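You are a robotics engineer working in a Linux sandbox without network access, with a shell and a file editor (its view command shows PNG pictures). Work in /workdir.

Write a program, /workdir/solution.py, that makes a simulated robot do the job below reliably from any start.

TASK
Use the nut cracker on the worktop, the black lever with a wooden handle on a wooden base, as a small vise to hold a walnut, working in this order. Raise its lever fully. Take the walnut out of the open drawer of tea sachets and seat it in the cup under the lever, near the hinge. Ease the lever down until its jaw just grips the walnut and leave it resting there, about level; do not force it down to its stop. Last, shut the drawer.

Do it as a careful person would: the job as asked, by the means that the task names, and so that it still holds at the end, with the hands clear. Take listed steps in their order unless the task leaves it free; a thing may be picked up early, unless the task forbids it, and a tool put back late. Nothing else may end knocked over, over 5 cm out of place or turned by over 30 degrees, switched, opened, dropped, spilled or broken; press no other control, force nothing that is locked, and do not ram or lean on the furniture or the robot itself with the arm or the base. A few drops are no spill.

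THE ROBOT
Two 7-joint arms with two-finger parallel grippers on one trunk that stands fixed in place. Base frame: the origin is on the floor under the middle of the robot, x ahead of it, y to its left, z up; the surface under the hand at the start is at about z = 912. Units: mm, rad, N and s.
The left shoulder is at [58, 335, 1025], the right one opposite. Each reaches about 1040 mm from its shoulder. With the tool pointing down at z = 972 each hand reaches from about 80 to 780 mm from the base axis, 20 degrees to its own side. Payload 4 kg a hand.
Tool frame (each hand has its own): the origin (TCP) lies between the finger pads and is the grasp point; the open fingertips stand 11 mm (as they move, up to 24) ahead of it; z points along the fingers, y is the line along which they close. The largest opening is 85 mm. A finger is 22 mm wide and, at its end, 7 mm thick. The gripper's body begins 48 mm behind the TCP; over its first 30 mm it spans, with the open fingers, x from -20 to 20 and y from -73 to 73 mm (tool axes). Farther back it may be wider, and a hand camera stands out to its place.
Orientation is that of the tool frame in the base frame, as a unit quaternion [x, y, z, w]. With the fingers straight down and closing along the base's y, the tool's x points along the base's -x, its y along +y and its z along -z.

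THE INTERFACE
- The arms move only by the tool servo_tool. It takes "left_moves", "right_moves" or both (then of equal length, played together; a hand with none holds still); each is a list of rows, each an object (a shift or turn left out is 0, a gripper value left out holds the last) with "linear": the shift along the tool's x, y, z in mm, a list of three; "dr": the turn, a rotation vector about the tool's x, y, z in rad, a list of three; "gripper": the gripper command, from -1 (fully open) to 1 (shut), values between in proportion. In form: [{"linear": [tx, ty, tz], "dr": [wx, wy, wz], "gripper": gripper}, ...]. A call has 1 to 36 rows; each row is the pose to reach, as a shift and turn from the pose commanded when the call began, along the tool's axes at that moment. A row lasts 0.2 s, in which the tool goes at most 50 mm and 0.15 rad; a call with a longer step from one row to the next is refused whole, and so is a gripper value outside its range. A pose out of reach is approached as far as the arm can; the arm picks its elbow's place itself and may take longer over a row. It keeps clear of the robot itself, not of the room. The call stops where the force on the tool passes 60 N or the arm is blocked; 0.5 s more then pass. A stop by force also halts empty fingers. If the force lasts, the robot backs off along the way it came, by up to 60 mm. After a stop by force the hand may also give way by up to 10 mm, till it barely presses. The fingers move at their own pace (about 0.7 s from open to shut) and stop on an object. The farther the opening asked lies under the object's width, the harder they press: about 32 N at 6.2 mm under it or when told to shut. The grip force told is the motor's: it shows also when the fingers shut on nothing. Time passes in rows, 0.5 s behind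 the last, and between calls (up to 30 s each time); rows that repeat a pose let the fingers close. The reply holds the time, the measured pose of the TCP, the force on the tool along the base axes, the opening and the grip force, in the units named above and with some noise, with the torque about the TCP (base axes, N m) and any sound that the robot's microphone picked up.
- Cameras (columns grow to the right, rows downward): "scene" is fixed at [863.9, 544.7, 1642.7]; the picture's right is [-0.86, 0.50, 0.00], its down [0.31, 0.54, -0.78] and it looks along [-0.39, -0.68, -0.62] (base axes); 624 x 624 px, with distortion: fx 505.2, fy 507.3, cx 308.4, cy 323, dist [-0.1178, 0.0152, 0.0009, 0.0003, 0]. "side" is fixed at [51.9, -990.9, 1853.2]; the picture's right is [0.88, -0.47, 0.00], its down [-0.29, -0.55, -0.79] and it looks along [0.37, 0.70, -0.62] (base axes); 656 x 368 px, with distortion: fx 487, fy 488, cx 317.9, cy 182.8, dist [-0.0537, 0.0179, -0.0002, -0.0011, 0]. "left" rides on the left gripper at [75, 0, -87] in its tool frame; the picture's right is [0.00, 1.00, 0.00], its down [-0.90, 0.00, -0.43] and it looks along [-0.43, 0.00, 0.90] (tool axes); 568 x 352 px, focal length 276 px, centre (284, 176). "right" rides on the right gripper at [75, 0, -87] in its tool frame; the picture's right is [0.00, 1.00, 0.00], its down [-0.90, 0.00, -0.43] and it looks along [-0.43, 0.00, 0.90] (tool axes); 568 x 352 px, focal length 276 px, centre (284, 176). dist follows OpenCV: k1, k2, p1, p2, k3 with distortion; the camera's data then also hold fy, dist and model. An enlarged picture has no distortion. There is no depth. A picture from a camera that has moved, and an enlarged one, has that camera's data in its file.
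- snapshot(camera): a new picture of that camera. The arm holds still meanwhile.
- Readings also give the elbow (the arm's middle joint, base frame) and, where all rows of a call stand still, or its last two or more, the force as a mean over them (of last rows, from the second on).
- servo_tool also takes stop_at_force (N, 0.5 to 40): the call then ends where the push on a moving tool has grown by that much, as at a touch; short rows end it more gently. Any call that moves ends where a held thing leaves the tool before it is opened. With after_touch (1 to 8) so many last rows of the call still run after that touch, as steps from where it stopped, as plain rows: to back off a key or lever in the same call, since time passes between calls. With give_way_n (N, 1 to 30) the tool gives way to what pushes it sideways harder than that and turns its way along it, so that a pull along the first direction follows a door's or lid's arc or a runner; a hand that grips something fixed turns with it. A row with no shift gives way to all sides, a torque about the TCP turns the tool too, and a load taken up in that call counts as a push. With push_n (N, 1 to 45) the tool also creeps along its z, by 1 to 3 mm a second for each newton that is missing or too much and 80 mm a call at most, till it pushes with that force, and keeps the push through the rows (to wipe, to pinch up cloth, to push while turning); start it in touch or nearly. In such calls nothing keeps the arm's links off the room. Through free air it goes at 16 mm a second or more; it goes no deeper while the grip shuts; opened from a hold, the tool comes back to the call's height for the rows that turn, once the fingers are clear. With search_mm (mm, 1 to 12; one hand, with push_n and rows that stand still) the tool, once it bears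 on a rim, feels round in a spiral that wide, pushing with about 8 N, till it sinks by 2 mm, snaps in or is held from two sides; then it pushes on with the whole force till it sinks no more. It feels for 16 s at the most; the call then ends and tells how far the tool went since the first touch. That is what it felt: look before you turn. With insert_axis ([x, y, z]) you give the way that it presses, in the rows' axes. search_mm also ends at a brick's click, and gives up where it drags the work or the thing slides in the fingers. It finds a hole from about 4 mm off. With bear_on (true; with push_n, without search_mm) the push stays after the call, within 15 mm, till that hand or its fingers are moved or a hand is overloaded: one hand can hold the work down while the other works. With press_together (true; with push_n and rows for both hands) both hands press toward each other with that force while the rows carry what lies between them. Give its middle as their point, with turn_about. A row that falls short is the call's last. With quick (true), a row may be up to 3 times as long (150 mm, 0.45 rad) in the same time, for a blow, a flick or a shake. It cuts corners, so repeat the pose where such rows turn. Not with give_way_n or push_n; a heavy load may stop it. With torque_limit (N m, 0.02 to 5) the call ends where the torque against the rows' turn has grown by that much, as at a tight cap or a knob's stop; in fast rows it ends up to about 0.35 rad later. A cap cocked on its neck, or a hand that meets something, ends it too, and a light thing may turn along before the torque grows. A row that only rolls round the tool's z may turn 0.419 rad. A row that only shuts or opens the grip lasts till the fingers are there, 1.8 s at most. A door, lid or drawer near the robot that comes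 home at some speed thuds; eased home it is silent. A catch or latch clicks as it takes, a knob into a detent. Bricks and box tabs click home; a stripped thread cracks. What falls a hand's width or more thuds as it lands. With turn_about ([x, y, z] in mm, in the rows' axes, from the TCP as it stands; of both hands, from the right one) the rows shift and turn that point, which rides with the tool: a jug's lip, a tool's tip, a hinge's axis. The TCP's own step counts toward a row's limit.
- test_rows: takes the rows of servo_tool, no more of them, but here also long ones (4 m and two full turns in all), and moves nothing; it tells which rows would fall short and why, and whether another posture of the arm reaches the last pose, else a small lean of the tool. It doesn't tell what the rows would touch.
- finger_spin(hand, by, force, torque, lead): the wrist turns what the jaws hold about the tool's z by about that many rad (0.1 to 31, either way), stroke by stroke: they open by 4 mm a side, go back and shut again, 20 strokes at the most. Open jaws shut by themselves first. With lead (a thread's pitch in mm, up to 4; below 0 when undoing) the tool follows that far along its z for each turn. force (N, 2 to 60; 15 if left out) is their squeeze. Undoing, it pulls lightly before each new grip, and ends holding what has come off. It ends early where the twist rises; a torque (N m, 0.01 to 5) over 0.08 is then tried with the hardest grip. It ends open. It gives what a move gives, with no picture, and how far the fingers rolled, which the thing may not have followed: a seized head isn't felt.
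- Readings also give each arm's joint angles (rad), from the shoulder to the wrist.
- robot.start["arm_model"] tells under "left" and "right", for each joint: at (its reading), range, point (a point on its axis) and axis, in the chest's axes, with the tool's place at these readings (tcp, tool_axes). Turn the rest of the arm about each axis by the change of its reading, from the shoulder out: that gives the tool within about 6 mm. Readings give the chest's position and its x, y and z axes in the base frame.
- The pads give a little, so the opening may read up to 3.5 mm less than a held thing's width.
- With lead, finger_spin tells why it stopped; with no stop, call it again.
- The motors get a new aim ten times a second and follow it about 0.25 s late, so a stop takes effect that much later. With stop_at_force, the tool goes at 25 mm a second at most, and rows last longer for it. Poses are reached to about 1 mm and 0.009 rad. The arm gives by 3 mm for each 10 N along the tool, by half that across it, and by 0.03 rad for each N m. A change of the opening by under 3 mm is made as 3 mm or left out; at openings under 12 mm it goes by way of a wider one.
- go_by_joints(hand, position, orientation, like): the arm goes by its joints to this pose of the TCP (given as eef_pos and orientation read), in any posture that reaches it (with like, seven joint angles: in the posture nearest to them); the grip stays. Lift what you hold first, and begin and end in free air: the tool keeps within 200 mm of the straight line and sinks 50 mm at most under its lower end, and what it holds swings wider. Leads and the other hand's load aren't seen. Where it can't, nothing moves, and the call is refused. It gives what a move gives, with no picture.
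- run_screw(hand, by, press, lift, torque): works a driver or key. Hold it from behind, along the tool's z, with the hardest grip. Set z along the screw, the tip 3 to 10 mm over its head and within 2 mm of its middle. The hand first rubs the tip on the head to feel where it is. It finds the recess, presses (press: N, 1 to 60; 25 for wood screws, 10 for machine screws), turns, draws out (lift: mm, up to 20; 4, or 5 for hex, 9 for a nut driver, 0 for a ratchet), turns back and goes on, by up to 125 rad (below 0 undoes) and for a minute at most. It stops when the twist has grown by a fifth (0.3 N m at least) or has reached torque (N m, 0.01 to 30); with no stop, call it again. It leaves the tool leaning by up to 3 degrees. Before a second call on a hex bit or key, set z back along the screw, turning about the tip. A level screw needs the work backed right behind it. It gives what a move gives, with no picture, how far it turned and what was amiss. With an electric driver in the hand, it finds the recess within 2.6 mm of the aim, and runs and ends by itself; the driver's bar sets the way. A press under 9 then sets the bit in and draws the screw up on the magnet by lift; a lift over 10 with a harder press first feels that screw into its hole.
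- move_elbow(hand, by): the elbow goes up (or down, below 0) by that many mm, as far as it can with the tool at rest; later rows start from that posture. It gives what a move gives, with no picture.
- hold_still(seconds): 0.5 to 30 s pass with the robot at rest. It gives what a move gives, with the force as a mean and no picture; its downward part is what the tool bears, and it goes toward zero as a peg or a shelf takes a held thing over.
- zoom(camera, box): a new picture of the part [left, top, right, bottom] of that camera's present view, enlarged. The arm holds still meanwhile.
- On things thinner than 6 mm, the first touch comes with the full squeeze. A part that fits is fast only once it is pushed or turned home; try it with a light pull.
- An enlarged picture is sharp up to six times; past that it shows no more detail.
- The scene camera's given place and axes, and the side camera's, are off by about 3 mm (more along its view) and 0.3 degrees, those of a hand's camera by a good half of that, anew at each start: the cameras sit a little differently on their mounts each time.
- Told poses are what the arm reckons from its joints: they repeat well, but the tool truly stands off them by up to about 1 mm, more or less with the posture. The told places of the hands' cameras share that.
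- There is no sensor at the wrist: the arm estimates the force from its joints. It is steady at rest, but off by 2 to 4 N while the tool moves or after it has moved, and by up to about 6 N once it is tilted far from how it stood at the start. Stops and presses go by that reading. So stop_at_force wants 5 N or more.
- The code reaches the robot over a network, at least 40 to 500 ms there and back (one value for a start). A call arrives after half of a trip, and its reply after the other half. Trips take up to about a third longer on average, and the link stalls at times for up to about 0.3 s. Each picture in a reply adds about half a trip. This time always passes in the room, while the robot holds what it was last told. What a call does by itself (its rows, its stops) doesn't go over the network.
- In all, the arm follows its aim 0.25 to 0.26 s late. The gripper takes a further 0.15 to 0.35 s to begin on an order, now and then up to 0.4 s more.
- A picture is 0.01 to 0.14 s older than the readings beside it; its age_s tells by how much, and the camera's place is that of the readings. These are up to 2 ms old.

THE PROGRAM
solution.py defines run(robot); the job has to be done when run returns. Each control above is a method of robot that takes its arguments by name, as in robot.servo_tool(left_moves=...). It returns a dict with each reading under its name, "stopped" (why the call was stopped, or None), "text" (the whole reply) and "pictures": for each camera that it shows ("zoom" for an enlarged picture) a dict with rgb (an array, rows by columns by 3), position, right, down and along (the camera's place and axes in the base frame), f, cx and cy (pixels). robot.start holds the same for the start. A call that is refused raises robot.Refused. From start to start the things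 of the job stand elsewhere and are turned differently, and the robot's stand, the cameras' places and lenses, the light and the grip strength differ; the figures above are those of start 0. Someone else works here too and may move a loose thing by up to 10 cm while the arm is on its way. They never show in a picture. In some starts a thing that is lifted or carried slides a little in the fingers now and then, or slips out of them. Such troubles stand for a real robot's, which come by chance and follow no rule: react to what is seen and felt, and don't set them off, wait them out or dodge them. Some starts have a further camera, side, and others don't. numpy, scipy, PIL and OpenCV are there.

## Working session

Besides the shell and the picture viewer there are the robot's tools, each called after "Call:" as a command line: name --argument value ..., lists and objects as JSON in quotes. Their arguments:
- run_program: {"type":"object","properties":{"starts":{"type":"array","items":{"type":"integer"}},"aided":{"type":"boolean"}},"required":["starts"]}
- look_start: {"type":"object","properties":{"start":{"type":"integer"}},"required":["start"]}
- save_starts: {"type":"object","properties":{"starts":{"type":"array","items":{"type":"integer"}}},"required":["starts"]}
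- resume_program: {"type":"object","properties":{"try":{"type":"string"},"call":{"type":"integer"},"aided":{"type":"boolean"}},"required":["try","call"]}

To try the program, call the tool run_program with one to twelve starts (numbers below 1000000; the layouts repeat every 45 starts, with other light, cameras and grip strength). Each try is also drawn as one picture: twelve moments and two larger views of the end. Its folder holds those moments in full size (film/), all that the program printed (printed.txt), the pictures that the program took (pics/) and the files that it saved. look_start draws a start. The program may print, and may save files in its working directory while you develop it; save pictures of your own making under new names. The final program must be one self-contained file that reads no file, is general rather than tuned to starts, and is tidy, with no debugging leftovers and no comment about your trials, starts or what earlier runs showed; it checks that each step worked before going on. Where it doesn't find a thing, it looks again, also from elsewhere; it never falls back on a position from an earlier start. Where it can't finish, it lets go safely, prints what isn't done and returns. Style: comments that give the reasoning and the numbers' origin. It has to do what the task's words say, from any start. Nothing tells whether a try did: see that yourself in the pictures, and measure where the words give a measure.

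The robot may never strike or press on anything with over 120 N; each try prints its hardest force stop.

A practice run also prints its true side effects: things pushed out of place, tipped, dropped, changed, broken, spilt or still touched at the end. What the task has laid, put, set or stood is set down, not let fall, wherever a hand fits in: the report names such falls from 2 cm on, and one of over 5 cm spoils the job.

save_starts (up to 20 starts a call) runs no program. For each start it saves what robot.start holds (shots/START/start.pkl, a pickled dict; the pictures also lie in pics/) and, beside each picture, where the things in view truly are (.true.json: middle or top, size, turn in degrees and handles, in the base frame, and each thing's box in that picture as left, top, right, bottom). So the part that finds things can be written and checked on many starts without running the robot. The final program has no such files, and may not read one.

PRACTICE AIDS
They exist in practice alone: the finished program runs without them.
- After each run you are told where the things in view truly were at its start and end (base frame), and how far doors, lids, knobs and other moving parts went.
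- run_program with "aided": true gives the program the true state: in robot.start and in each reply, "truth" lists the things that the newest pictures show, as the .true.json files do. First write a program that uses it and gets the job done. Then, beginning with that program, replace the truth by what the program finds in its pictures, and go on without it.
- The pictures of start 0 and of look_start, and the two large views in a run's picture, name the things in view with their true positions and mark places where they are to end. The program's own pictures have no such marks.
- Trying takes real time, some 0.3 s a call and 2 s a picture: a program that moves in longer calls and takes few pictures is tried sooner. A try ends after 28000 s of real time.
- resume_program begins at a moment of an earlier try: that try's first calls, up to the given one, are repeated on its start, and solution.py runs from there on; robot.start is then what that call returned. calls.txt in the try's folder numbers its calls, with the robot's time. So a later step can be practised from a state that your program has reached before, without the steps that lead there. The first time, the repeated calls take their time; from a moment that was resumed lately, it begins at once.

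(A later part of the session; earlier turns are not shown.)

```bash
cd /workdir; wc -l dev/core.py; sed -n 1,380p dev/core.py
```

```text
1035 dev/core.py
"""Clamp a walnut in the nut cracker, then shut the drawer that it came from.

The right arm does the work, and the left one is drawn back to make room for it. The cracker and the
drawer are found by matching simple solid models of them to the pictures. Every step begins with a
look and ends with a check, so a step that goes wrong can let go and simply begin again.

Lengths are in mm and angles in degrees. The sizes of the things were measured in pictures of them;
those of the robot come from its description and its joint model.
"""
import itertools

import cv2
import numpy as np
from scipy.spatial import ConvexHull
from scipy.spatial.transform import Rotation

X, Y, Z = np.eye(3)
WORKTOP = 912.0
NUT = 15.5  # the walnut's radius
TRIES = 5  # for each step


class Setback(Exception):
    """An attempt at a step has failed."""


def require(condition, otherwise):
    if not condition:
        raise Setback(otherwise)


# ------------------------------------------------------------------------------------------ geometry

def length(vector):
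    return np.linalg.norm(vector, axis=-1)


def unit(vector):
    return np.asarray(vector, float) / length(vector)[..., None]


def turn(axis, degrees):
    return Rotation.from_rotvec(unit(axis) * np.radians(degrees)).as_matrix()


def bearing(vector):
    return np.degrees(np.arctan2(vector[1], vector[0]))


def frame(z, x):
    """Axes (as columns) with this z, and an x as near to the given one as it can be."""
    z = unit(z)
    x = unit(x - z * (x @ z))
    return np.stack([x, np.cross(z, x), z], 1)


def ring(count):
    angle = np.arange(count) * 2 * np.pi / count
    return np.stack([np.cos(angle), np.sin(angle)], 1)


def grid(radius, spacing):
    """A level square of points round the origin."""
    steps = np.arange(-radius, radius + 0.1, spacing)
    return np.stack(np.meshgrid(steps, steps, [0]), -1).reshape(-1, 3)


def box(x0, x1, y0, y1, z0, z1, bevel=0.0):
    """A convex solid is kept as the list of its corners."""
    corners = np.array([[x, y, z] for x in (x0, x1) for y in (y0, y1) for z in (z0, z1)], float)
    inward = np.sign(corners.mean(0) - corners) * bevel
    return np.concatenate([corners + inward * (1 - axis) for axis in (X, Y, Z)]) if bevel else corners


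def rod(radius, z0, z1):
    return np.array([[radius * c, radius * s, z] for z in (z0, z1) for c, s in ring(16)])


def skin(solids):
    """Points on the surfaces of the solids, one to a cell of 8 mm."""
    weights = np.array([[i, j, 16 - i - j] for i in range(17) for j in range(17 - i)]) / 16
    points = np.concatenate([(weights @ solid[ConvexHull(solid).simplices]).reshape(-1, 3) for solid in solids])
    return points[np.unique(points // 8, axis=0, return_index=True)[1]]


def depth_to(solid, eye, rays):
    """How far each ray runs before it meets the solid (infinity if it misses)."""
    faces = ConvexHull(solid).equations
    slope = rays @ faces[:, :3].T
    reach = -(faces[:, :3] @ eye + faces[:, 3]) / np.where(np.abs(slope) < 1e-9, 1e-9, slope)
    enter, leave = np.where(slope < 0, reach, 0).max(-1), np.where(slope < 0, np.inf, reach).min(-1)
    return np.where(enter < leave, enter, np.inf)


# ------------------------------------------------------------------------------------------ the hand

OPEN = 85.0
SHOULDER = np.array([58.0, -335.0, 1025.0])
UPPER_ARM, FOREARM, WRIST_TO_TCP = 421.0, 314.0, 309.0
REACH = (275.0, 705.0)  # from the shoulder to the wrist, 30 mm inside what the elbow's range allows
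CAMERA = np.array([75.0, 0.0, -87.0])
CAMERA_AXES = turn(Y, -25.6)  # it looks along [-0.43, 0, 0.90]; its x is the picture's up
# Knuckles, housing, wrist, cable boss, camera and camera bracket, in the tool frame.
HAND_BODY = [box(-20, 20, -70, 70, -100, -60), rod(40, -145, -85), rod(45, -330, -145),
             box(-50, -28, -20, 20, -125, -85), box(62, 97, -14, 14, -116, -81), box(35, 77, -46, 46, -168, -140)]


def fingertip(width):
    """How far the fingertips stand ahead of the TCP: they swing on an arc, from 11 (open) to 24 (shut)."""
    return 11 + 13 * np.sqrt(max(0.0, 1 - (width / OPEN) ** 2))


def finger_solids(width):
    end, inner = fingertip(width), width / 2
    pad = np.r_[box(-11, 11, inner, inner + 7, end - 8, end), box(-11, 11, inner, inner + 14, end - 40, end - 14)]
    link = np.r_[box(-19, 19, inner - 2, inner + 24, end - 45, end - 36), box(-20, 20, 5, 73, -65, -60)]
    return [part * [1, side, 1] for side in (1, -1) for part in (pad, link)]


def leaning(toward, tilt, camera_behind=False):
    """Tool axes with the fingers tilted from straight down toward a level direction, closing level."""
    axes = turn(np.cross(toward, Z), tilt) @ frame(-Z, toward)
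    return axes @ turn(Z, 180) if camera_behind else axes


def viewpoint(target, direction, distance, up):
    """The tool pose from which the hand's camera sees the target along this direction."""
    axes = frame(direction, up) @ CAMERA_AXES.T
    return target - distance * unit(direction) - axes @ CAMERA, axes


def shoulder_to_wrist(position, axes):
    return position - WRIST_TO_TCP * axes[:, 2] - SHOULDER


def elbow_up(position, axes):
    """The right arm's joint angles for a pose, with the elbow straight above the line to the wrist."""
    wrist = shoulder_to_wrist(position, axes)
    bend = np.arccos(np.clip((wrist @ wrist - UPPER_ARM ** 2 - FOREARM ** 2) / (2 * UPPER_ARM * FOREARM), -1, 0.99))
    pan = np.arctan2(wrist[1], wrist[0])
    dip = np.arctan2(length(wrist[:2]), wrist[2]) - np.arctan2(FOREARM * np.sin(bend), UPPER_ARM + FOREARM * np.cos(bend))
    twist, nod, roll = (Rotation.from_euler("ZY", [pan, dip + bend]).inv() * Rotation.from_matrix(axes)).as_euler("ZYZ")
    if abs(twist) > 2.4:  # near the forearm's limit of 3.05 rad, the wrist nods the other way instead
        twist, nod, roll = twist - np.sign(twist) * np.pi, -nod, roll + np.pi
    return np.array([pan, dip, 0, bend, -twist, nod, -roll % (2 * np.pi) - np.pi])


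def tool_axes(joints):
    """The tool's axes at these joint angles: the joints turn about z and y by turns."""
    axes = np.eye(3)
    for axis, angle in zip((Z, Y, -Z, Y, -Z, Y, -Z), np.degrees(joints)):
        axes = axes @ turn(axis, angle)
    return axes @ turn(Z, 180)


# ------------------------------------------------------------------------------------------ pictures

# Colours are kept as logarithms (of brightness, red / green and green / blue), and only their differences
# between neighbouring spots are used for the cracker and the drawer: exposure and colour cast drop out.
# Brightness counts less, as shadows change it too.
BRIGHT, RED, YELLOW = np.diag([0.4, 1, 1])
WARM = (RED + YELLOW) / 2 ** 0.5


class View:
    """A picture with its camera. What lies outside it or behind the fingers reads as NaN."""

    def __init__(self, picture, fingers=(), mount_error=0.0, cast=0.0):
        self.focal = picture["f"]
        # The half pixel moves the origin from the first pixel's corner to its middle.
        lens = np.array([[self.focal, 0, picture["cx"] - 0.5],
                         [0, picture.get("fy", self.focal), picture["cy"] - 0.5], [0, 0, 1]])
        # The blur and the 5 grey levels keep the grain of dark spots from passing for colour.
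        r, g, b = cv2.split(np.log(cv2.GaussianBlur(np.float32(picture["rgb"]), (0, 0), 1.0) + 5))
        self.colour = cv2.merge([(r + g + b) / 3, r - g, g - b]) - np.float32(cast)
        if picture.get("dist") is not None:
            bent, lens = lens, lens * [0.9, 0.9, 1]  # a shorter lens keeps the corners in
            maps = cv2.initUndistortRectifyMap(bent, np.array(picture["dist"], float), None, lens, r.shape[::-1], cv2.CV_32FC1)
            self.colour = cv2.remap(self.colour, *maps, cv2.INTER_LINEAR, borderValue=(np.nan,) * 3)
        self.eye = np.array(picture["position"], float) - mount_error
        self.axes = np.array([picture["right"], picture["down"], picture["along"]], float)
        self.matrix = lens @ self.axes
        hidden = np.zeros(r.shape, np.uint8)
        for solid in fingers:
            rim = cv2.convexHull(self.pixels(solid).round().astype(np.int32))
            cv2.fillConvexPoly(hidden, rim, 1)
            cv2.polylines(hidden, [rim], True, 1, int(self.focal / 24))  # 2.5 mm to spare, 120 mm off
        self.colour[hidden > 0] = np.nan

    def pixels(self, points):
        scaled = (points - self.eye) @ self.matrix.T
        return scaled[..., :2] / np.maximum(scaled[..., 2:], 1.0)

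    def at(self, points):
        """The colours at which points of the room appear."""
        pixels = np.float32(self.pixels(points)).reshape(len(points), -1, 2)
        return cv2.remap(self.colour, pixels, None, cv2.INTER_LINEAR, borderValue=(np.nan,) * 3).reshape(points.shape)


# -------------------------------------------------------------------------------------------- models

class Thing:
    """A model whose state is x, y, heading and one joint. Its own x runs away from the robot, its y to
    the left, and its z is 0 on the worktop.

    solids() gives convex parts, each with the quality in which it exceeds what lies round it (None for
    a part that only hides others). contrasts() gives groups of point pairs: in each pair the first point
    should have more of the group's quality, which is scaled so that a clear difference is 1.
    """

    def __init__(self, *state):
        self.state = np.array(state, float)
        self.origin, self.axes, self.joint = np.r_[state[:2], WORKTOP], turn(Z, state[2]), state[3]
        self.rear, self.left = self.axes[:, 0], self.axes[:, 1]

    def shifted(self, change):
        return type(self)(*(self.state + change))

    def with_joint(self, joint):
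        return type(self)(*self.state[:3], joint)

    def point(self, local):
        return self.origin + np.array(local, float) @ self.axes.T

    def local(self, points):
        return (points - self.origin) @ self.axes


class Cracker(Thing):
    """The origin lies under the hinge, and the joint is the lever's angle over the level."""
    NAME = "nut cracker"
    TRAVEL = (-6, 80)
    PART_WAY = 30  # from here up, the lever stays where it is left and the open hand fits round its handle
    MIDDLE = np.array([-115.0, 0, 0])
    STRAY = 130  # how far off a guess may be: somebody may have moved it by 10 cm
    HINGE = np.array([0, 0, 63.0])
    SEAT = np.array([-45.0, 0, 39.0])  # the middle of a walnut that lies in the cup
    BASE_TOP = 19.0
    HANDLE_RADIUS = 12.6

    def on_lever(self, local):
        return self.HINGE + np.array(local, float) @ turn(Y, self.joint).T

    def solids(self):
        return [(box(-262, 32, -49.5, 49.5, 0, self.BASE_TOP, 2.5), WARM),  # wooden base
                (box(-66, -23, -21, 21, 17, 32, 3), -BRIGHT),  # cup
                (box(-16, 15.5, 14, 21.5, 18, 75, 2), -BRIGHT),  # the hinge's two cheeks
                (box(-16, 15.5, -21.5, -14, 18, 75, 2), -BRIGHT),
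                (self.on_lever(box(-152, 10, -10.5, 10.5, -7, 7, 1.5)), -BRIGHT),  # black bar
                (self.on_lever(rod(self.HANDLE_RADIUS, -252, -152)[:, ::-1]), BRIGHT)]  # wooden handle

    def contrasts(self):
        run = np.linspace(-200, 15, 6)
        bar = [self.on_lever([-r, 0, 0]) for r in (0, 45, 90, 135)]
        handle = [self.on_lever([-r, 0, 0]) for r in (170, 192, 214, 236)]
        # Wood beside grey worktop on three sides, black iron in the middle, a pale handle on the bar.
        return [(WARM / 0.35, [([x, 38, 19], [x, 75, 0]) for x in run]),
                (WARM / 0.35, [([x, -38, 19], [x, -75, 0]) for x in run]),
                (WARM / 0.35, [([18, y, 19], [x, y, 0]) for x in (55, 80) for y in (-38, 38)]),
                (BRIGHT / 0.35, [([x, y, 0], [x, y / 6, 30]) for x in (-55, -30, 0) for y in (-75, 75)]),
                (BRIGHT / 0.35, [([x, y, 0], p) for p, x, y in zip(bar, run[::-1], (75, -75, 75, -75))]),
                (BRIGHT / 0.35, list(zip(handle, bar[::-1])))]


class Drawer(Thing):
    """The origin lies on the worktop's edge over the drawer's middle, and the joint is how far it is out."""
    NAME = "drawer"
    TRAVEL = (0, 340)
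    MIDDLE = np.array([-100.0, 0, 0])
    STRAY = 35  # it is built in, so only the error of the wide search counts
    FACE = 20.5  # x of the front's face when shut
    SACHETS = -161.0  # z of their tops
    CUPBOARD = np.array([298, -445, 331])  # the lower front right corner of the wall cupboard over the worktop

    def solids(self):
        out = -self.joint * X
        return [(box(self.FACE, 40, -139, 139, -180, -75, 1.5) + out, -WARM),  # blue front
                (box(40, 500, 113, 123, -165, -96) + out, BRIGHT),  # side walls, front wall, floor
                (box(40, 500, -123, -113, -165, -96) + out, BRIGHT),
                (box(40, 50, -113, 113, -165, -96) + out, None),
                (box(40, 500, -113, 113, -170, -163) + out, None),
                (box(0, 600, -600, 600, -44, -1), None),  # the worktop, with its wooden edge
                (box(40, 600, -600, 600, -88, -44), None),  # the rail under it
                (box(28.5, 600, -600, 600, -1, 0), -WARM)]  # its grey top

    def contrasts(self):
        rows = np.array([72, 118, 153, 199]) - self.joint
        across = (-120, -60, 0, 60, 120)
        # Red sachets between green and darker ones, wood behind the blue front, and the worktop's edge.
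        return [(RED / 0.6, [([x, 15, -162], [x, 57, -162]) for x in rows]),
                (RED / 0.8, [([x, -57, -162], [x, 85, -162]) for x in rows]),
                (YELLOW / 0.7, [([x, 72, -162], [x, -72, -162]) for x in rows]),
                (WARM / 1.0, [([60 - self.joint, y * 0.8, -96], [30 - self.joint, y, -78]) for y in across]),
                (WARM / 0.3, [([16, 3 * y, 0], [50, 3 * y, 0]) for y in across])]


class Pads(Thing):
    """The open finger pads, with the shift along the tool's axes by which they seem out of place."""

    def __init__(self, position, axes, shift=(0, 0, 0)):
        self.position, self.axes, self.state = position, axes, np.array(shift, float)
        self.origin = position + axes @ self.state

    def shifted(self, change):
        return Pads(self.position, self.axes, self.state + change)

    def solids(self):
        dark_face, lit_edge = box(-10, 11.6, 42.7, 42.8, -28, 9.2), box(11.5, 11.6, 43.6, 49.4, -27.4, 9.2)
        return [(part * [1, side, 1], quality) for side in (1, -1)
                for part, quality in ((dark_face, -BRIGHT), (lit_edge, BRIGHT))]


# ------------------------------------------------------------------------------------ finding things

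def search(views, guess, span, swing, allowed=None):
    """Try every place within span and every heading within swing of the guess, in steps of 7 mm and
    5 degrees. Gives the three best (thing, score); a view that shows all contrasts adds 1 to a score."""
    step = 7.0
    count = int(2 * span / step) + 1
    corner = guess.point(guess.MIDDLE) - [span, span, 0]
    tests = [(quality, np.array(pairs, float) - guess.MIDDLE) for quality, pairs in guess.contrasts()]
    images = [[np.float32(view.colour @ quality) for quality, _ in tests] for view in views]

    def probe(view, image, point):
        # A model point sweeps a level plane as the place varies, so one warp reads it for all places.
        warp = view.matrix @ np.stack([step * X, step * Y, corner + point - view.eye], 1)
        return cv2.warpPerspective(image, warp, (count, count), borderValue=np.nan,
                                   flags=cv2.WARP_INVERSE_MAP | cv2.INTER_NEAREST)

    def mark(view, image, pairs):
        gap = np.array([probe(view, image, p) - probe(view, image, q) for p, q in pairs])
        return mean_seen(gap.clip(-1, 1), 0, 0.6 * len(pairs)).clip(0.02)

    headings, scores = guess.state[2] + np.arange(-swing, swing + 1, 5), []
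    for heading in headings:
        # The product asks for all contrasts at once: a wooden edge alone is no cracker.
        marks = [[mark(view, image, pairs @ turn(Z, heading).T) for image, (_, pairs) in zip(own, tests)]
                 for view, own in zip(views, images)]
        scores.append(cv2.GaussianBlur((np.prod(marks, 1) ** (2 / len(tests))).sum(0), (0, 0), 0.8))
    places = corner + step * np.dstack([*np.meshgrid(range(count), range(count)), np.zeros((count, count))])
    scores = np.array(scores) * (allowed(places) if allowed else 1)
    found = []
    for _ in range(3):
        k, row, column = np.unravel_index(scores.argmax(), scores.shape)
        origin = places[row, column] - turn(Z, headings[k]) @ guess.MIDDLE
        found.append((type(guess)(*origin[:2], headings[k], guess.joint), scores[k, row, column]))
        scores[np.abs(headings - headings[k]) <= 20, max(row - 5, 0):row + 6, max(column - 5, 0):column + 6] = 0
    return found


def mean_seen(values, axis, least):
    """The mean of what is in view; with fewer than least values the missing ones count as 0."""
    seen = np.isfinite(values)
    return np.where(seen, values, 0).sum(axis) / np.maximum(seen.sum(axis), least)


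def outline(view, thing):
    """Points on the visible outlines of the thing's parts. Gives a function that places them for any
    state, and for each the outward direction, the quality to look for and the size of a pixel there."""
    solids = [(thing.point(solid), quality) for solid, quality in thing.solids()]
    found, first = [], 0
    for owner, (solid, quality) in enumerate(solids):
        if quality is not None:
            hull = ConvexHull(solid)
            spacing = length(solid.mean(0) - view.eye) / 70  # about 4 pixels
            facing = hull.equations @ np.r_[view.eye, 1] > 0
            # The outline runs where a face toward the camera meets one that is turned away.
            for face, beside in zip(hull.simplices[facing], hull.neighbors[facing]):
                for k in np.flatnonzero(~facing[beside]):
                    i, j = np.delete(face, k)
                    normal = unit(np.cross(solid[i] - view.eye, solid[j] - view.eye))
                    normal *= np.sign(normal @ (solid[i] - solid.mean(0)))
                    n = round(length(solid[i] - solid[j]) / spacing)
                    found += [(owner, first + i, first + j, (t + 0.5) / n, *normal, *quality) for t in range(n)]
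        first += len(solid)
    owners, ends, share, normals, qualities = np.split(np.array(found), [1, 3, 4, 7], 1)

    def place(other):
        corners = other.point(np.concatenate([solid for solid, _ in other.solids()]))[ends.astype(int)]
        return corners[:, 0] * (1 - share) + corners[:, 1] * share
```

```bash
cd /workdir; sed -n 380,720p dev/core.py
```

```text
        return corners[:, 0] * (1 - share) + corners[:, 1] * share

    points = place(thing)
    distance = length(points - view.eye)
    keep = np.isfinite(view.at(points)[:, 0])
    for other, (solid, quality) in enumerate(solids):
        # No edge shows behind another part, nor in front of a part of the same colour.
        alike = quality is not None and (qualities == quality).all(1)
        for margin in (-2, 2):
            depth = depth_to(solid, view.eye, unit(points + margin * normals - view.eye))
            keep &= (owners[:, 0] == other) | ~((depth < distance - 5) | (np.isfinite(depth) & alike))
    return (lambda other: place(other)[keep]), normals[keep], qualities[keep], distance[keep] / view.focal


def edge_strength(view, points, strides, qualities, offsets):
    """How clearly (0 to 1) the quality falls outward, at these offsets in pixels from each point."""
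    steps = (offsets[:, None] + [-1.25, 1.25]).ravel()
    colours = view.at(points[:, None] + steps[:, None] * strides[:, None])
    profile = np.einsum("pok,pk->po", colours, qualities).reshape(len(points), -1, 2)
    return np.tanh(np.nan_to_num(profile[..., 0] - profile[..., 1]).clip(0) / 0.25)


def settle(strength, offsets, slopes, doubt, spread, change):
    """The change of state that lays an outline on the edges near it. Each point is drawn to the edges
    within about spread of it; slopes tell how the points move with the state, and doubt how far each
    number of the state may be off. A point with no edge near it pulls nothing."""
    for _ in range(12):
        pull = strength * np.exp(-0.5 * ((offsets - (slopes @ change)[:, None]) / spread) ** 2)
        total = pull.sum(1) + 1e-9
        weight = total / (total + 0.15)
        change = np.linalg.solve(slopes.T * weight @ slopes + np.diag(1 / np.square(doubt)),
                                 slopes.T @ (weight * (pull @ offsets) / total))
    return change


def fit(view, thing, doubt, spreads=(8, 4, 2, 1.2)):
    """Fit a model to the picture's edges, coarse to fine. Gives it with the support (0 to 1) that each
    point of its outline has there."""
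    for spread in spreads:
        place, normals, qualities, pixel = outline(view, thing)
        if len(pixel) < 40:  # too little of it is in view
            return thing, np.zeros(1)
        points, strides = place(thing), normals * pixel[:, None]
        slopes = np.stack([((place(thing.shifted(0.1 * e)) - points) * normals).sum(1) / (0.1 * pixel)
                           for e in np.eye(len(doubt))], 1)
        offsets = np.arange(-3.5 * spread, 3.5 * spread + 0.1, 0.5)
        strength = edge_strength(view, points, strides, qualities, offsets) ** 3  # favours the clear edges
        thing = thing.shifted(settle(strength, offsets, slopes, doubt, spread, np.zeros(len(doubt))))
    met = edge_strength(view, place(thing), strides, qualities, np.arange(-1, 1.1, 0.5)).max(1)
    return thing, (met / 0.6).clip(0, 1)


def locate(view, guess, joints=None):
    """The thing near the guess, or None. Given joints, the joint is measured too, starting from each."""
    def best(starts):
        # A sum over the outline, not a mean: a model earns nothing by slipping out of view.
        fits = [fit(view, start, (20, 20, 8, 0.01 if joints is None else 8)) for start in starts]
        return max(fits, key=lambda result: (result[1] - 0.6).sum())

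    thing, support = best([guess] + [thing for thing, _ in search([view], guess, guess.STRAY, 30)])
    if joints is not None:
        thing, support = best([thing] + [thing.with_joint(joint) for joint in joints])
    return thing if support.mean() > 0.72 else None


def spokes(view, places, radii, count):
    """Colours on rings that face the camera round each place, and the two axes of each ring."""
    ahead = unit(places - view.eye)
    across = unit(np.cross(ahead, view.axes[1]))
    disc = np.stack([across, np.cross(ahead, across)], -2)
    return view.at(places[:, None, None] + radii[:, None] * (ring(count) @ disc)[:, :, None]), disc


def spot_walnut(view, places):
    """Which of the places holds a round brown thing of the walnut's size, with how sure that is: a walnut
    in full view gives 0.7 or more, a patch of sachet or of wood about 0.5."""
    if not len(places):
        return None, 0.0
    tone = np.float32([0.6, 1, 1])  # brightness counts less, as shadows change it too
    colours = spokes(view, places, np.arange(3.5, 22, 2), 48)[0]  # cells of 2 by 2 mm at the rim
    # Round: at the rim the colour changes along the spokes, and hardly from one spoke to the next.
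    rim = colours[:, :, 4:] * tone
    outward, onward = np.diff(rim, axis=2), rim - np.roll(rim, 1, 1)
    outward, onward = length(outward + np.roll(outward, 1, 1)), length(onward[:, :, 1:] + onward[:, :, :-1])
    roundness = ((outward ** 2 - 3 * onward ** 2) / (outward ** 2 + onward ** 2 + 0.025)).max(-1)
    # Brown: the cameras pale what is bright, so the shell's red and yellow fall as its brightness rises.
    light, red, yellow = np.moveaxis(colours[:, :, :5], -1, 0)
    brown = np.exp(-((red + 0.22 * light - 1.35) / 0.18) ** 2 - ((red - 0.6 * yellow - 0.09) / 0.23) ** 2)
    # Unlike a dark brown sachet, it is lighter than the darkest fifth of what lies round it.
    lighter = np.nan_to_num(mean_seen(light, (1, 2), 1) - np.sort(colours[:, :, -1, 0], 1)[:, 10]).clip(-1, 0.5)
    score = 0.71 * mean_seen(roundness, 1, 30) + 0.29 * mean_seen(brown, (1, 2), 190) + 0.14 * lighter
    place = places[score.argmax()]
    # Its middle comes from a slightly oval outline laid on the edge of the shell.
    offsets = np.arange(-8, 8.1, 0.5)
    colours, disc = spokes(view, place[None], NUT + np.arange(-9, 9.1, 0.5), 48)
    strength = np.tanh(np.nan_to_num(length((colours[0, :, :-4] - colours[0, :, 4:]) * tone)) / 0.3) ** 2
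    c, s = ring(48).T
    slopes, change = np.stack([c, s, np.ones(48), c * c - s * s, 2 * c * s], 1), np.zeros(5)
    for spread in (3, 2, 1.5):
        change = settle(strength, offsets, slopes, (3, 3, 0.15, 0.3, 0.3), spread, change)
    return place + change[:2] @ disc[0], score.max()


# ------------------------------------------------------------------------------------------- the arm

def hand_pose(reading, hand):
    return np.array(reading[hand + "_eef_pos"]), Rotation.from_quat(reading[hand + "_orientation"]).as_matrix()


def fingers_of(reading, hand):
    position, axes = hand_pose(reading, hand)
    return [position + solid @ axes.T for solid in finger_solids(reading[hand + "_width"])]


class Arm:
    """The right arm and its camera. A pose is a pair of position and axes."""

    def __init__(self, robot):
        self.robot, self.reading = robot, robot.start
        self.mount_error = np.zeros(3)  # of the camera's told place, along the tool's axes
        self.cast = np.zeros(3)  # the colour that grey has in its pictures

    @property
    def pose(self):
        return hand_pose(self.reading, "right")

    @property
    def width(self):
        return self.reading["right_width"]

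    def servo(self, poses, width=None, step=35.0, hold=0, **options):
        """Pass through the poses on straight lines, step mm to a row. Tells whether the move was stopped."""
        path = [self.pose]
        for position, axes in poses:
            here, turned = path[-1]
            twist = Rotation.from_matrix(turned.T @ axes).as_rotvec()
            n = int(max(length(position - here) / step, length(twist) / 0.13)) + 1  # a row may turn 0.15 rad
            path += [(here + (position - here) * k / n, turned @ Rotation.from_rotvec(twist * k / n).as_matrix())
                     for k in range(1, n + 1)]
        path += path[-1:] * hold
        for first in range(0, len(path) - 1, 36):
            here, turned = path[first]
            rows = [{"linear": (turned.T @ (position - here)).tolist(),
                     "dr": Rotation.from_matrix(turned.T @ axes).as_rotvec().tolist()}
                    for position, axes in path[first + 1:first + 37]]
            if width is not None:
                rows[0]["gripper"] = float(1 - 2 * min(width, OPEN) / OPEN)
            self.reading = self.robot.servo_tool(right_moves=rows, **options)
            if self.reading["stopped"]:
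                return True
        return False

    def move(self, *poses, **options):
        """A move that has to arrive."""
        require(not self.servo(poses, **options), self.reading["stopped"])
        require(length(self.pose[0] - poses[-1][0]) < 15, "the arm fell short")

    def swing(self, position, axes, detour):
        """A long way through free air. Going by the joints unwinds the arm for the work there, but lets the
        tool bow out by up to 200 mm. So the way is cut into stages of 0.35 rad, each of which ends on
        the straight line, or where detour() puts it instead; that leaves a bow of about 10 mm."""
        origin, first, last = self.pose[0], np.array(self.reading["right_joint angles"]), elbow_up(position, axes)
        stages = int(np.abs(last - first)[:6].max() / 0.35) + 1  # the last joint only rolls the tool
        for share in np.arange(1, stages + 1) / stages:
            joints = first + share * (last - first)
            between = tool_axes(joints)
            place = detour(origin + share * (position - origin), between)
            try:
                self.reading = self.robot.go_by_joints(hand="right", position=place.tolist(), like=joints.tolist(),
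                                                       orientation=Rotation.from_matrix(between).as_quat().tolist())
            except self.robot.Refused:
                self.move((place, between))
            require(not self.reading["stopped"], self.reading["stopped"])

    def grip(self, width):
        self.servo([self.pose], width=width, hold=1)

    def view(self, picture):
        return View(picture, fingers_of(self.reading, "right"), self.pose[1] @ self.mount_error, self.cast)

    def look(self, around=None, radius=None):
        """The hand's view, or an enlarged one of a spot: that is exposed for the spot alone."""
        position, axes = self.pose
        if around is None:
            picture = self.robot.snapshot(camera="right")["pictures"]["right"]
        else:
            whole = self.robot.start["pictures"]["right"]
            up, right, ahead = ((around - position) @ axes - CAMERA) @ CAMERA_AXES
            size = np.array(whole["rgb"].shape[1::-1])
            half = size * np.clip(radius * whole["f"] / ahead / size[1], 1 / 12, 1 / 2)
            middle = np.clip(size / 2 + whole["f"] * np.array([right, -up]) / ahead, half, size - half)
            part = np.r_[middle - half, middle + half].round().astype(int).tolist()
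            picture = self.robot.zoom(camera="right", box=part)["pictures"]["zoom"]
        return self.view(picture)

    def calibrate(self):
        """The camera sits a few mm off its told place. The open pads show by how much."""
        picture = self.robot.snapshot(camera="right")["pictures"]["right"]
        pads, support = fit(View(picture), Pads(*self.pose), (1, 1, 1), (5, 2.5, 1.2))
        if support.mean() > 0.7:
            self.mount_error = pads.state
        return self.view(picture)


# ------------------------------------------------------------------------------------------- the job

class Job:
    def __init__(self, robot):
        self.robot, self.arm = robot, Arm(robot)
        self.cracker = self.drawer = None
        self.nut = None  # where the walnut was last seen or held
        self.in_hand = None  # while it is held, its middle in the tool frame

    # Looking

    def survey(self):
        """Find the drawer and the cracker roughly, and draw the left arm back from over the drawer."""
        start = self.robot.start
        views = [View(picture, fingers_of(start, name) if name in ("left", "right") else ())
                 for name, picture in start["pictures"].items() if name != "side"]
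        # The upper arm upright and the hand high and close: clear of the cupboards and of the right arm.
        tucked = Rotation.from_matrix(leaning(unit([1, -0.1, 0]), 12, camera_behind=True))
        self.robot.go_by_joints(hand="left", position=[365, 255, 1335], orientation=tucked.as_quat().tolist(),
                                like=[0.25, 0, 0, 0.9, 0, 2.0, 2.9])
        # The search covers all that lies within reach ahead of the robot, at any heading.
        self.drawer = self.find(Drawer(600, 0, 0, 250), views)
        self.cracker = self.find(Cracker(615, 0, 0, Cracker.TRAVEL[0]), views)
        self.swing(*self.above_cracker())
        self.arm.grip(OPEN)
        view = self.arm.calibrate()
        self.cracker = locate(view, self.cracker) or self.cracker
        # The worktop beside the cracker is grey, so what colour it shows comes from the light and the camera.
        beside = self.cracker.point([[x, y, 0] for x in range(-200, 20, 20) for y in (-90, -75, 75, 90)])
        self.arm.cast += np.nanmedian(view.at(beside), 0) * [0, 1, 1]

    def find(self, guess, views=()):
        """Search widely, in the given views and then from one lookout after another."""
        on_worktop = (lambda places: self.drawer.local(places)[..., 0] > 40) if isinstance(guess, Cracker) else None
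        for lookout in (None, 10, 40, -20):
            if lookout is not None:
                ahead = turn(Z, lookout) @ X
                self.swing(SHOULDER + 280 * ahead + 260 * Z, leaning(ahead, 0, camera_behind=True))
                views = [self.arm.look(), View(self.robot.snapshot(camera="scene")["pictures"]["scene"])]
            if views:
                thing, score = search(views, guess, 500, 175, on_worktop)[0]
                if score > 0.55:
                    return thing
        raise Setback(f"the {guess.NAME} is not to be seen")

    def clear_of_cupboard(self, position, axes):
        """The position, drawn forward till the hand keeps 45 mm from the wall cupboard. The limit slants away
        under and beside the cupboard, so that the way from one stage to the next cannot cut its corner."""
        if self.drawer is None:
            return position
        x, y, z = (self.drawer.local(position + skin(HAND_BODY) @ axes.T) - Drawer.CUPBOARD + 45).T
        return position - max(0, (x + 2 * np.minimum(y, z).clip(None, 0)).max()) * self.drawer.rear

    def swing(self, position, axes):
        """Go through free air to a pose, or as near to it as the arm's reach and the cupboard allow."""
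        wrist = shoulder_to_wrist(position, axes)
        self.arm.swing(position - wrist + unit(wrist) * np.clip(length(wrist), *REACH), axes, self.clear_of_cupboard)

    def travel(self, position, axes):
        """Swing to a pose. From one side of the lever to the other the way leads round in front of it."""
        cracker = self.cracker
        sides = cracker.local(np.array([self.arm.pose[0], position]))[:, 1]
        if sides.min() < -60 and sides.max() > 60:
            self.swing(cracker.point([-260, -60, 193]), leaning(unit(cracker.rear + cracker.left), 30))
        self.swing(position, axes)

    def above_cracker(self):
        return viewpoint(self.cracker.point([-110, 0, 23]), 0.35 * self.cracker.rear - Z, 340, self.cracker.rear)

    def beside_cracker(self):
        """The picture's long side is upright here, so that the whole lever shows at any angle."""
        cracker = self.cracker
        target = cracker.point([-70, 0, 93 + 0.8 * max(cracker.joint, 0)])
        return viewpoint(target, cracker.axes @ [-0.2, 1, -0.55], 300, cracker.rear)

    def see_cracker(self):
        """Measure the cracker's place and the lever's angle from the side."""
        for _ in range(3):
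            self.travel(*self.beside_cracker())
            self.arm.grip(OPEN)
            guess = self.cracker
            seen = locate(self.arm.look(), guess, range(-6, 81, 7))
            self.cracker = seen or self.find(guess)
            # Far from where it was expected, it may have been only partly in view.
            if seen and length(seen.origin - guess.origin) < 40 and abs(seen.joint - guess.joint) < 20:
                return
        raise Setback("the nut cracker cannot be made out")

    def confirm_cracker(self):
        """A last look from above before the hand closes in. It tells a shift to the side well, but one along
        the lever less well than the look from the side did."""
        expected = self.cracker
        seen = locate(self.arm.look(), expected) or expected
        along, aside, _ = np.abs(expected.local(seen.point(Cracker.MIDDLE)) - Cracker.MIDDLE)
        if along > 20 or aside > 6:
            self.cracker = seen
            raise Setback("the nut cracker has been moved")

    def see_drawer(self, pose, joints):
        self.travel(*pose)
        self.arm.grip(OPEN)
        seen = locate(self.arm.look(), self.drawer, joints)
        self.drawer = seen or self.drawer
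        return seen

    # The lever. Friction holds it down to about 22 degrees; below that it sinks by its own weight, and there
    # is no room for a finger under the handle. So it is pinched below PART_WAY and only led above. The cracker
    # stands loose and slides under a few newtons, so the hand follows the lever's arc closely.

    def on_arc(self, angle, radius):
        """A point of the lever, with the lever at this angle."""
        return self.cracker.point(self.cracker.with_joint(angle).on_lever([-radius, 0, 0]))

    def pinch(self, angle, back=0.0, up=0.0):
        """The pose that holds the handle from the front; the hand turns with the lever. The fingertips end
        9 mm past the handle's axis, which keeps them clear of the base."""
        axes = leaning(self.cracker.rear, 54 - angle)
        return self.on_arc(angle, 225) - (fingertip(24) - 9 + back) * axes[:, 2] + up * Z, axes

    def take_handle(self):
        arm, angle = self.arm, self.cracker.joint
        self.swing(*self.pinch(Cracker.PART_WAY, 70, 30))
        self.confirm_cracker()
        arm.move(self.pinch(angle, 70, 30), width=50, hold=3)
        arm.move(self.pinch(angle, 35), self.pinch(angle), step=15)
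        arm.grip(19)
        require(21 < arm.width < 28, "the fingers missed the handle")  # it is 25 mm thick

    def leave_handle(self, angle):
        self.cracker = self.cracker.with_joint(angle)
        self.arm.grip(50)
        position, axes = self.pinch(angle, 45)
        self.arm.move(*[(position + self.cracker.axes @ [-10, y, 10], axes) for y in (0, -100)])
        self.see_cracker()

    def guide_lever(self, goal):
        """Lead the lever to an angle with the fingers open on both sides of the handle, coming from its
```

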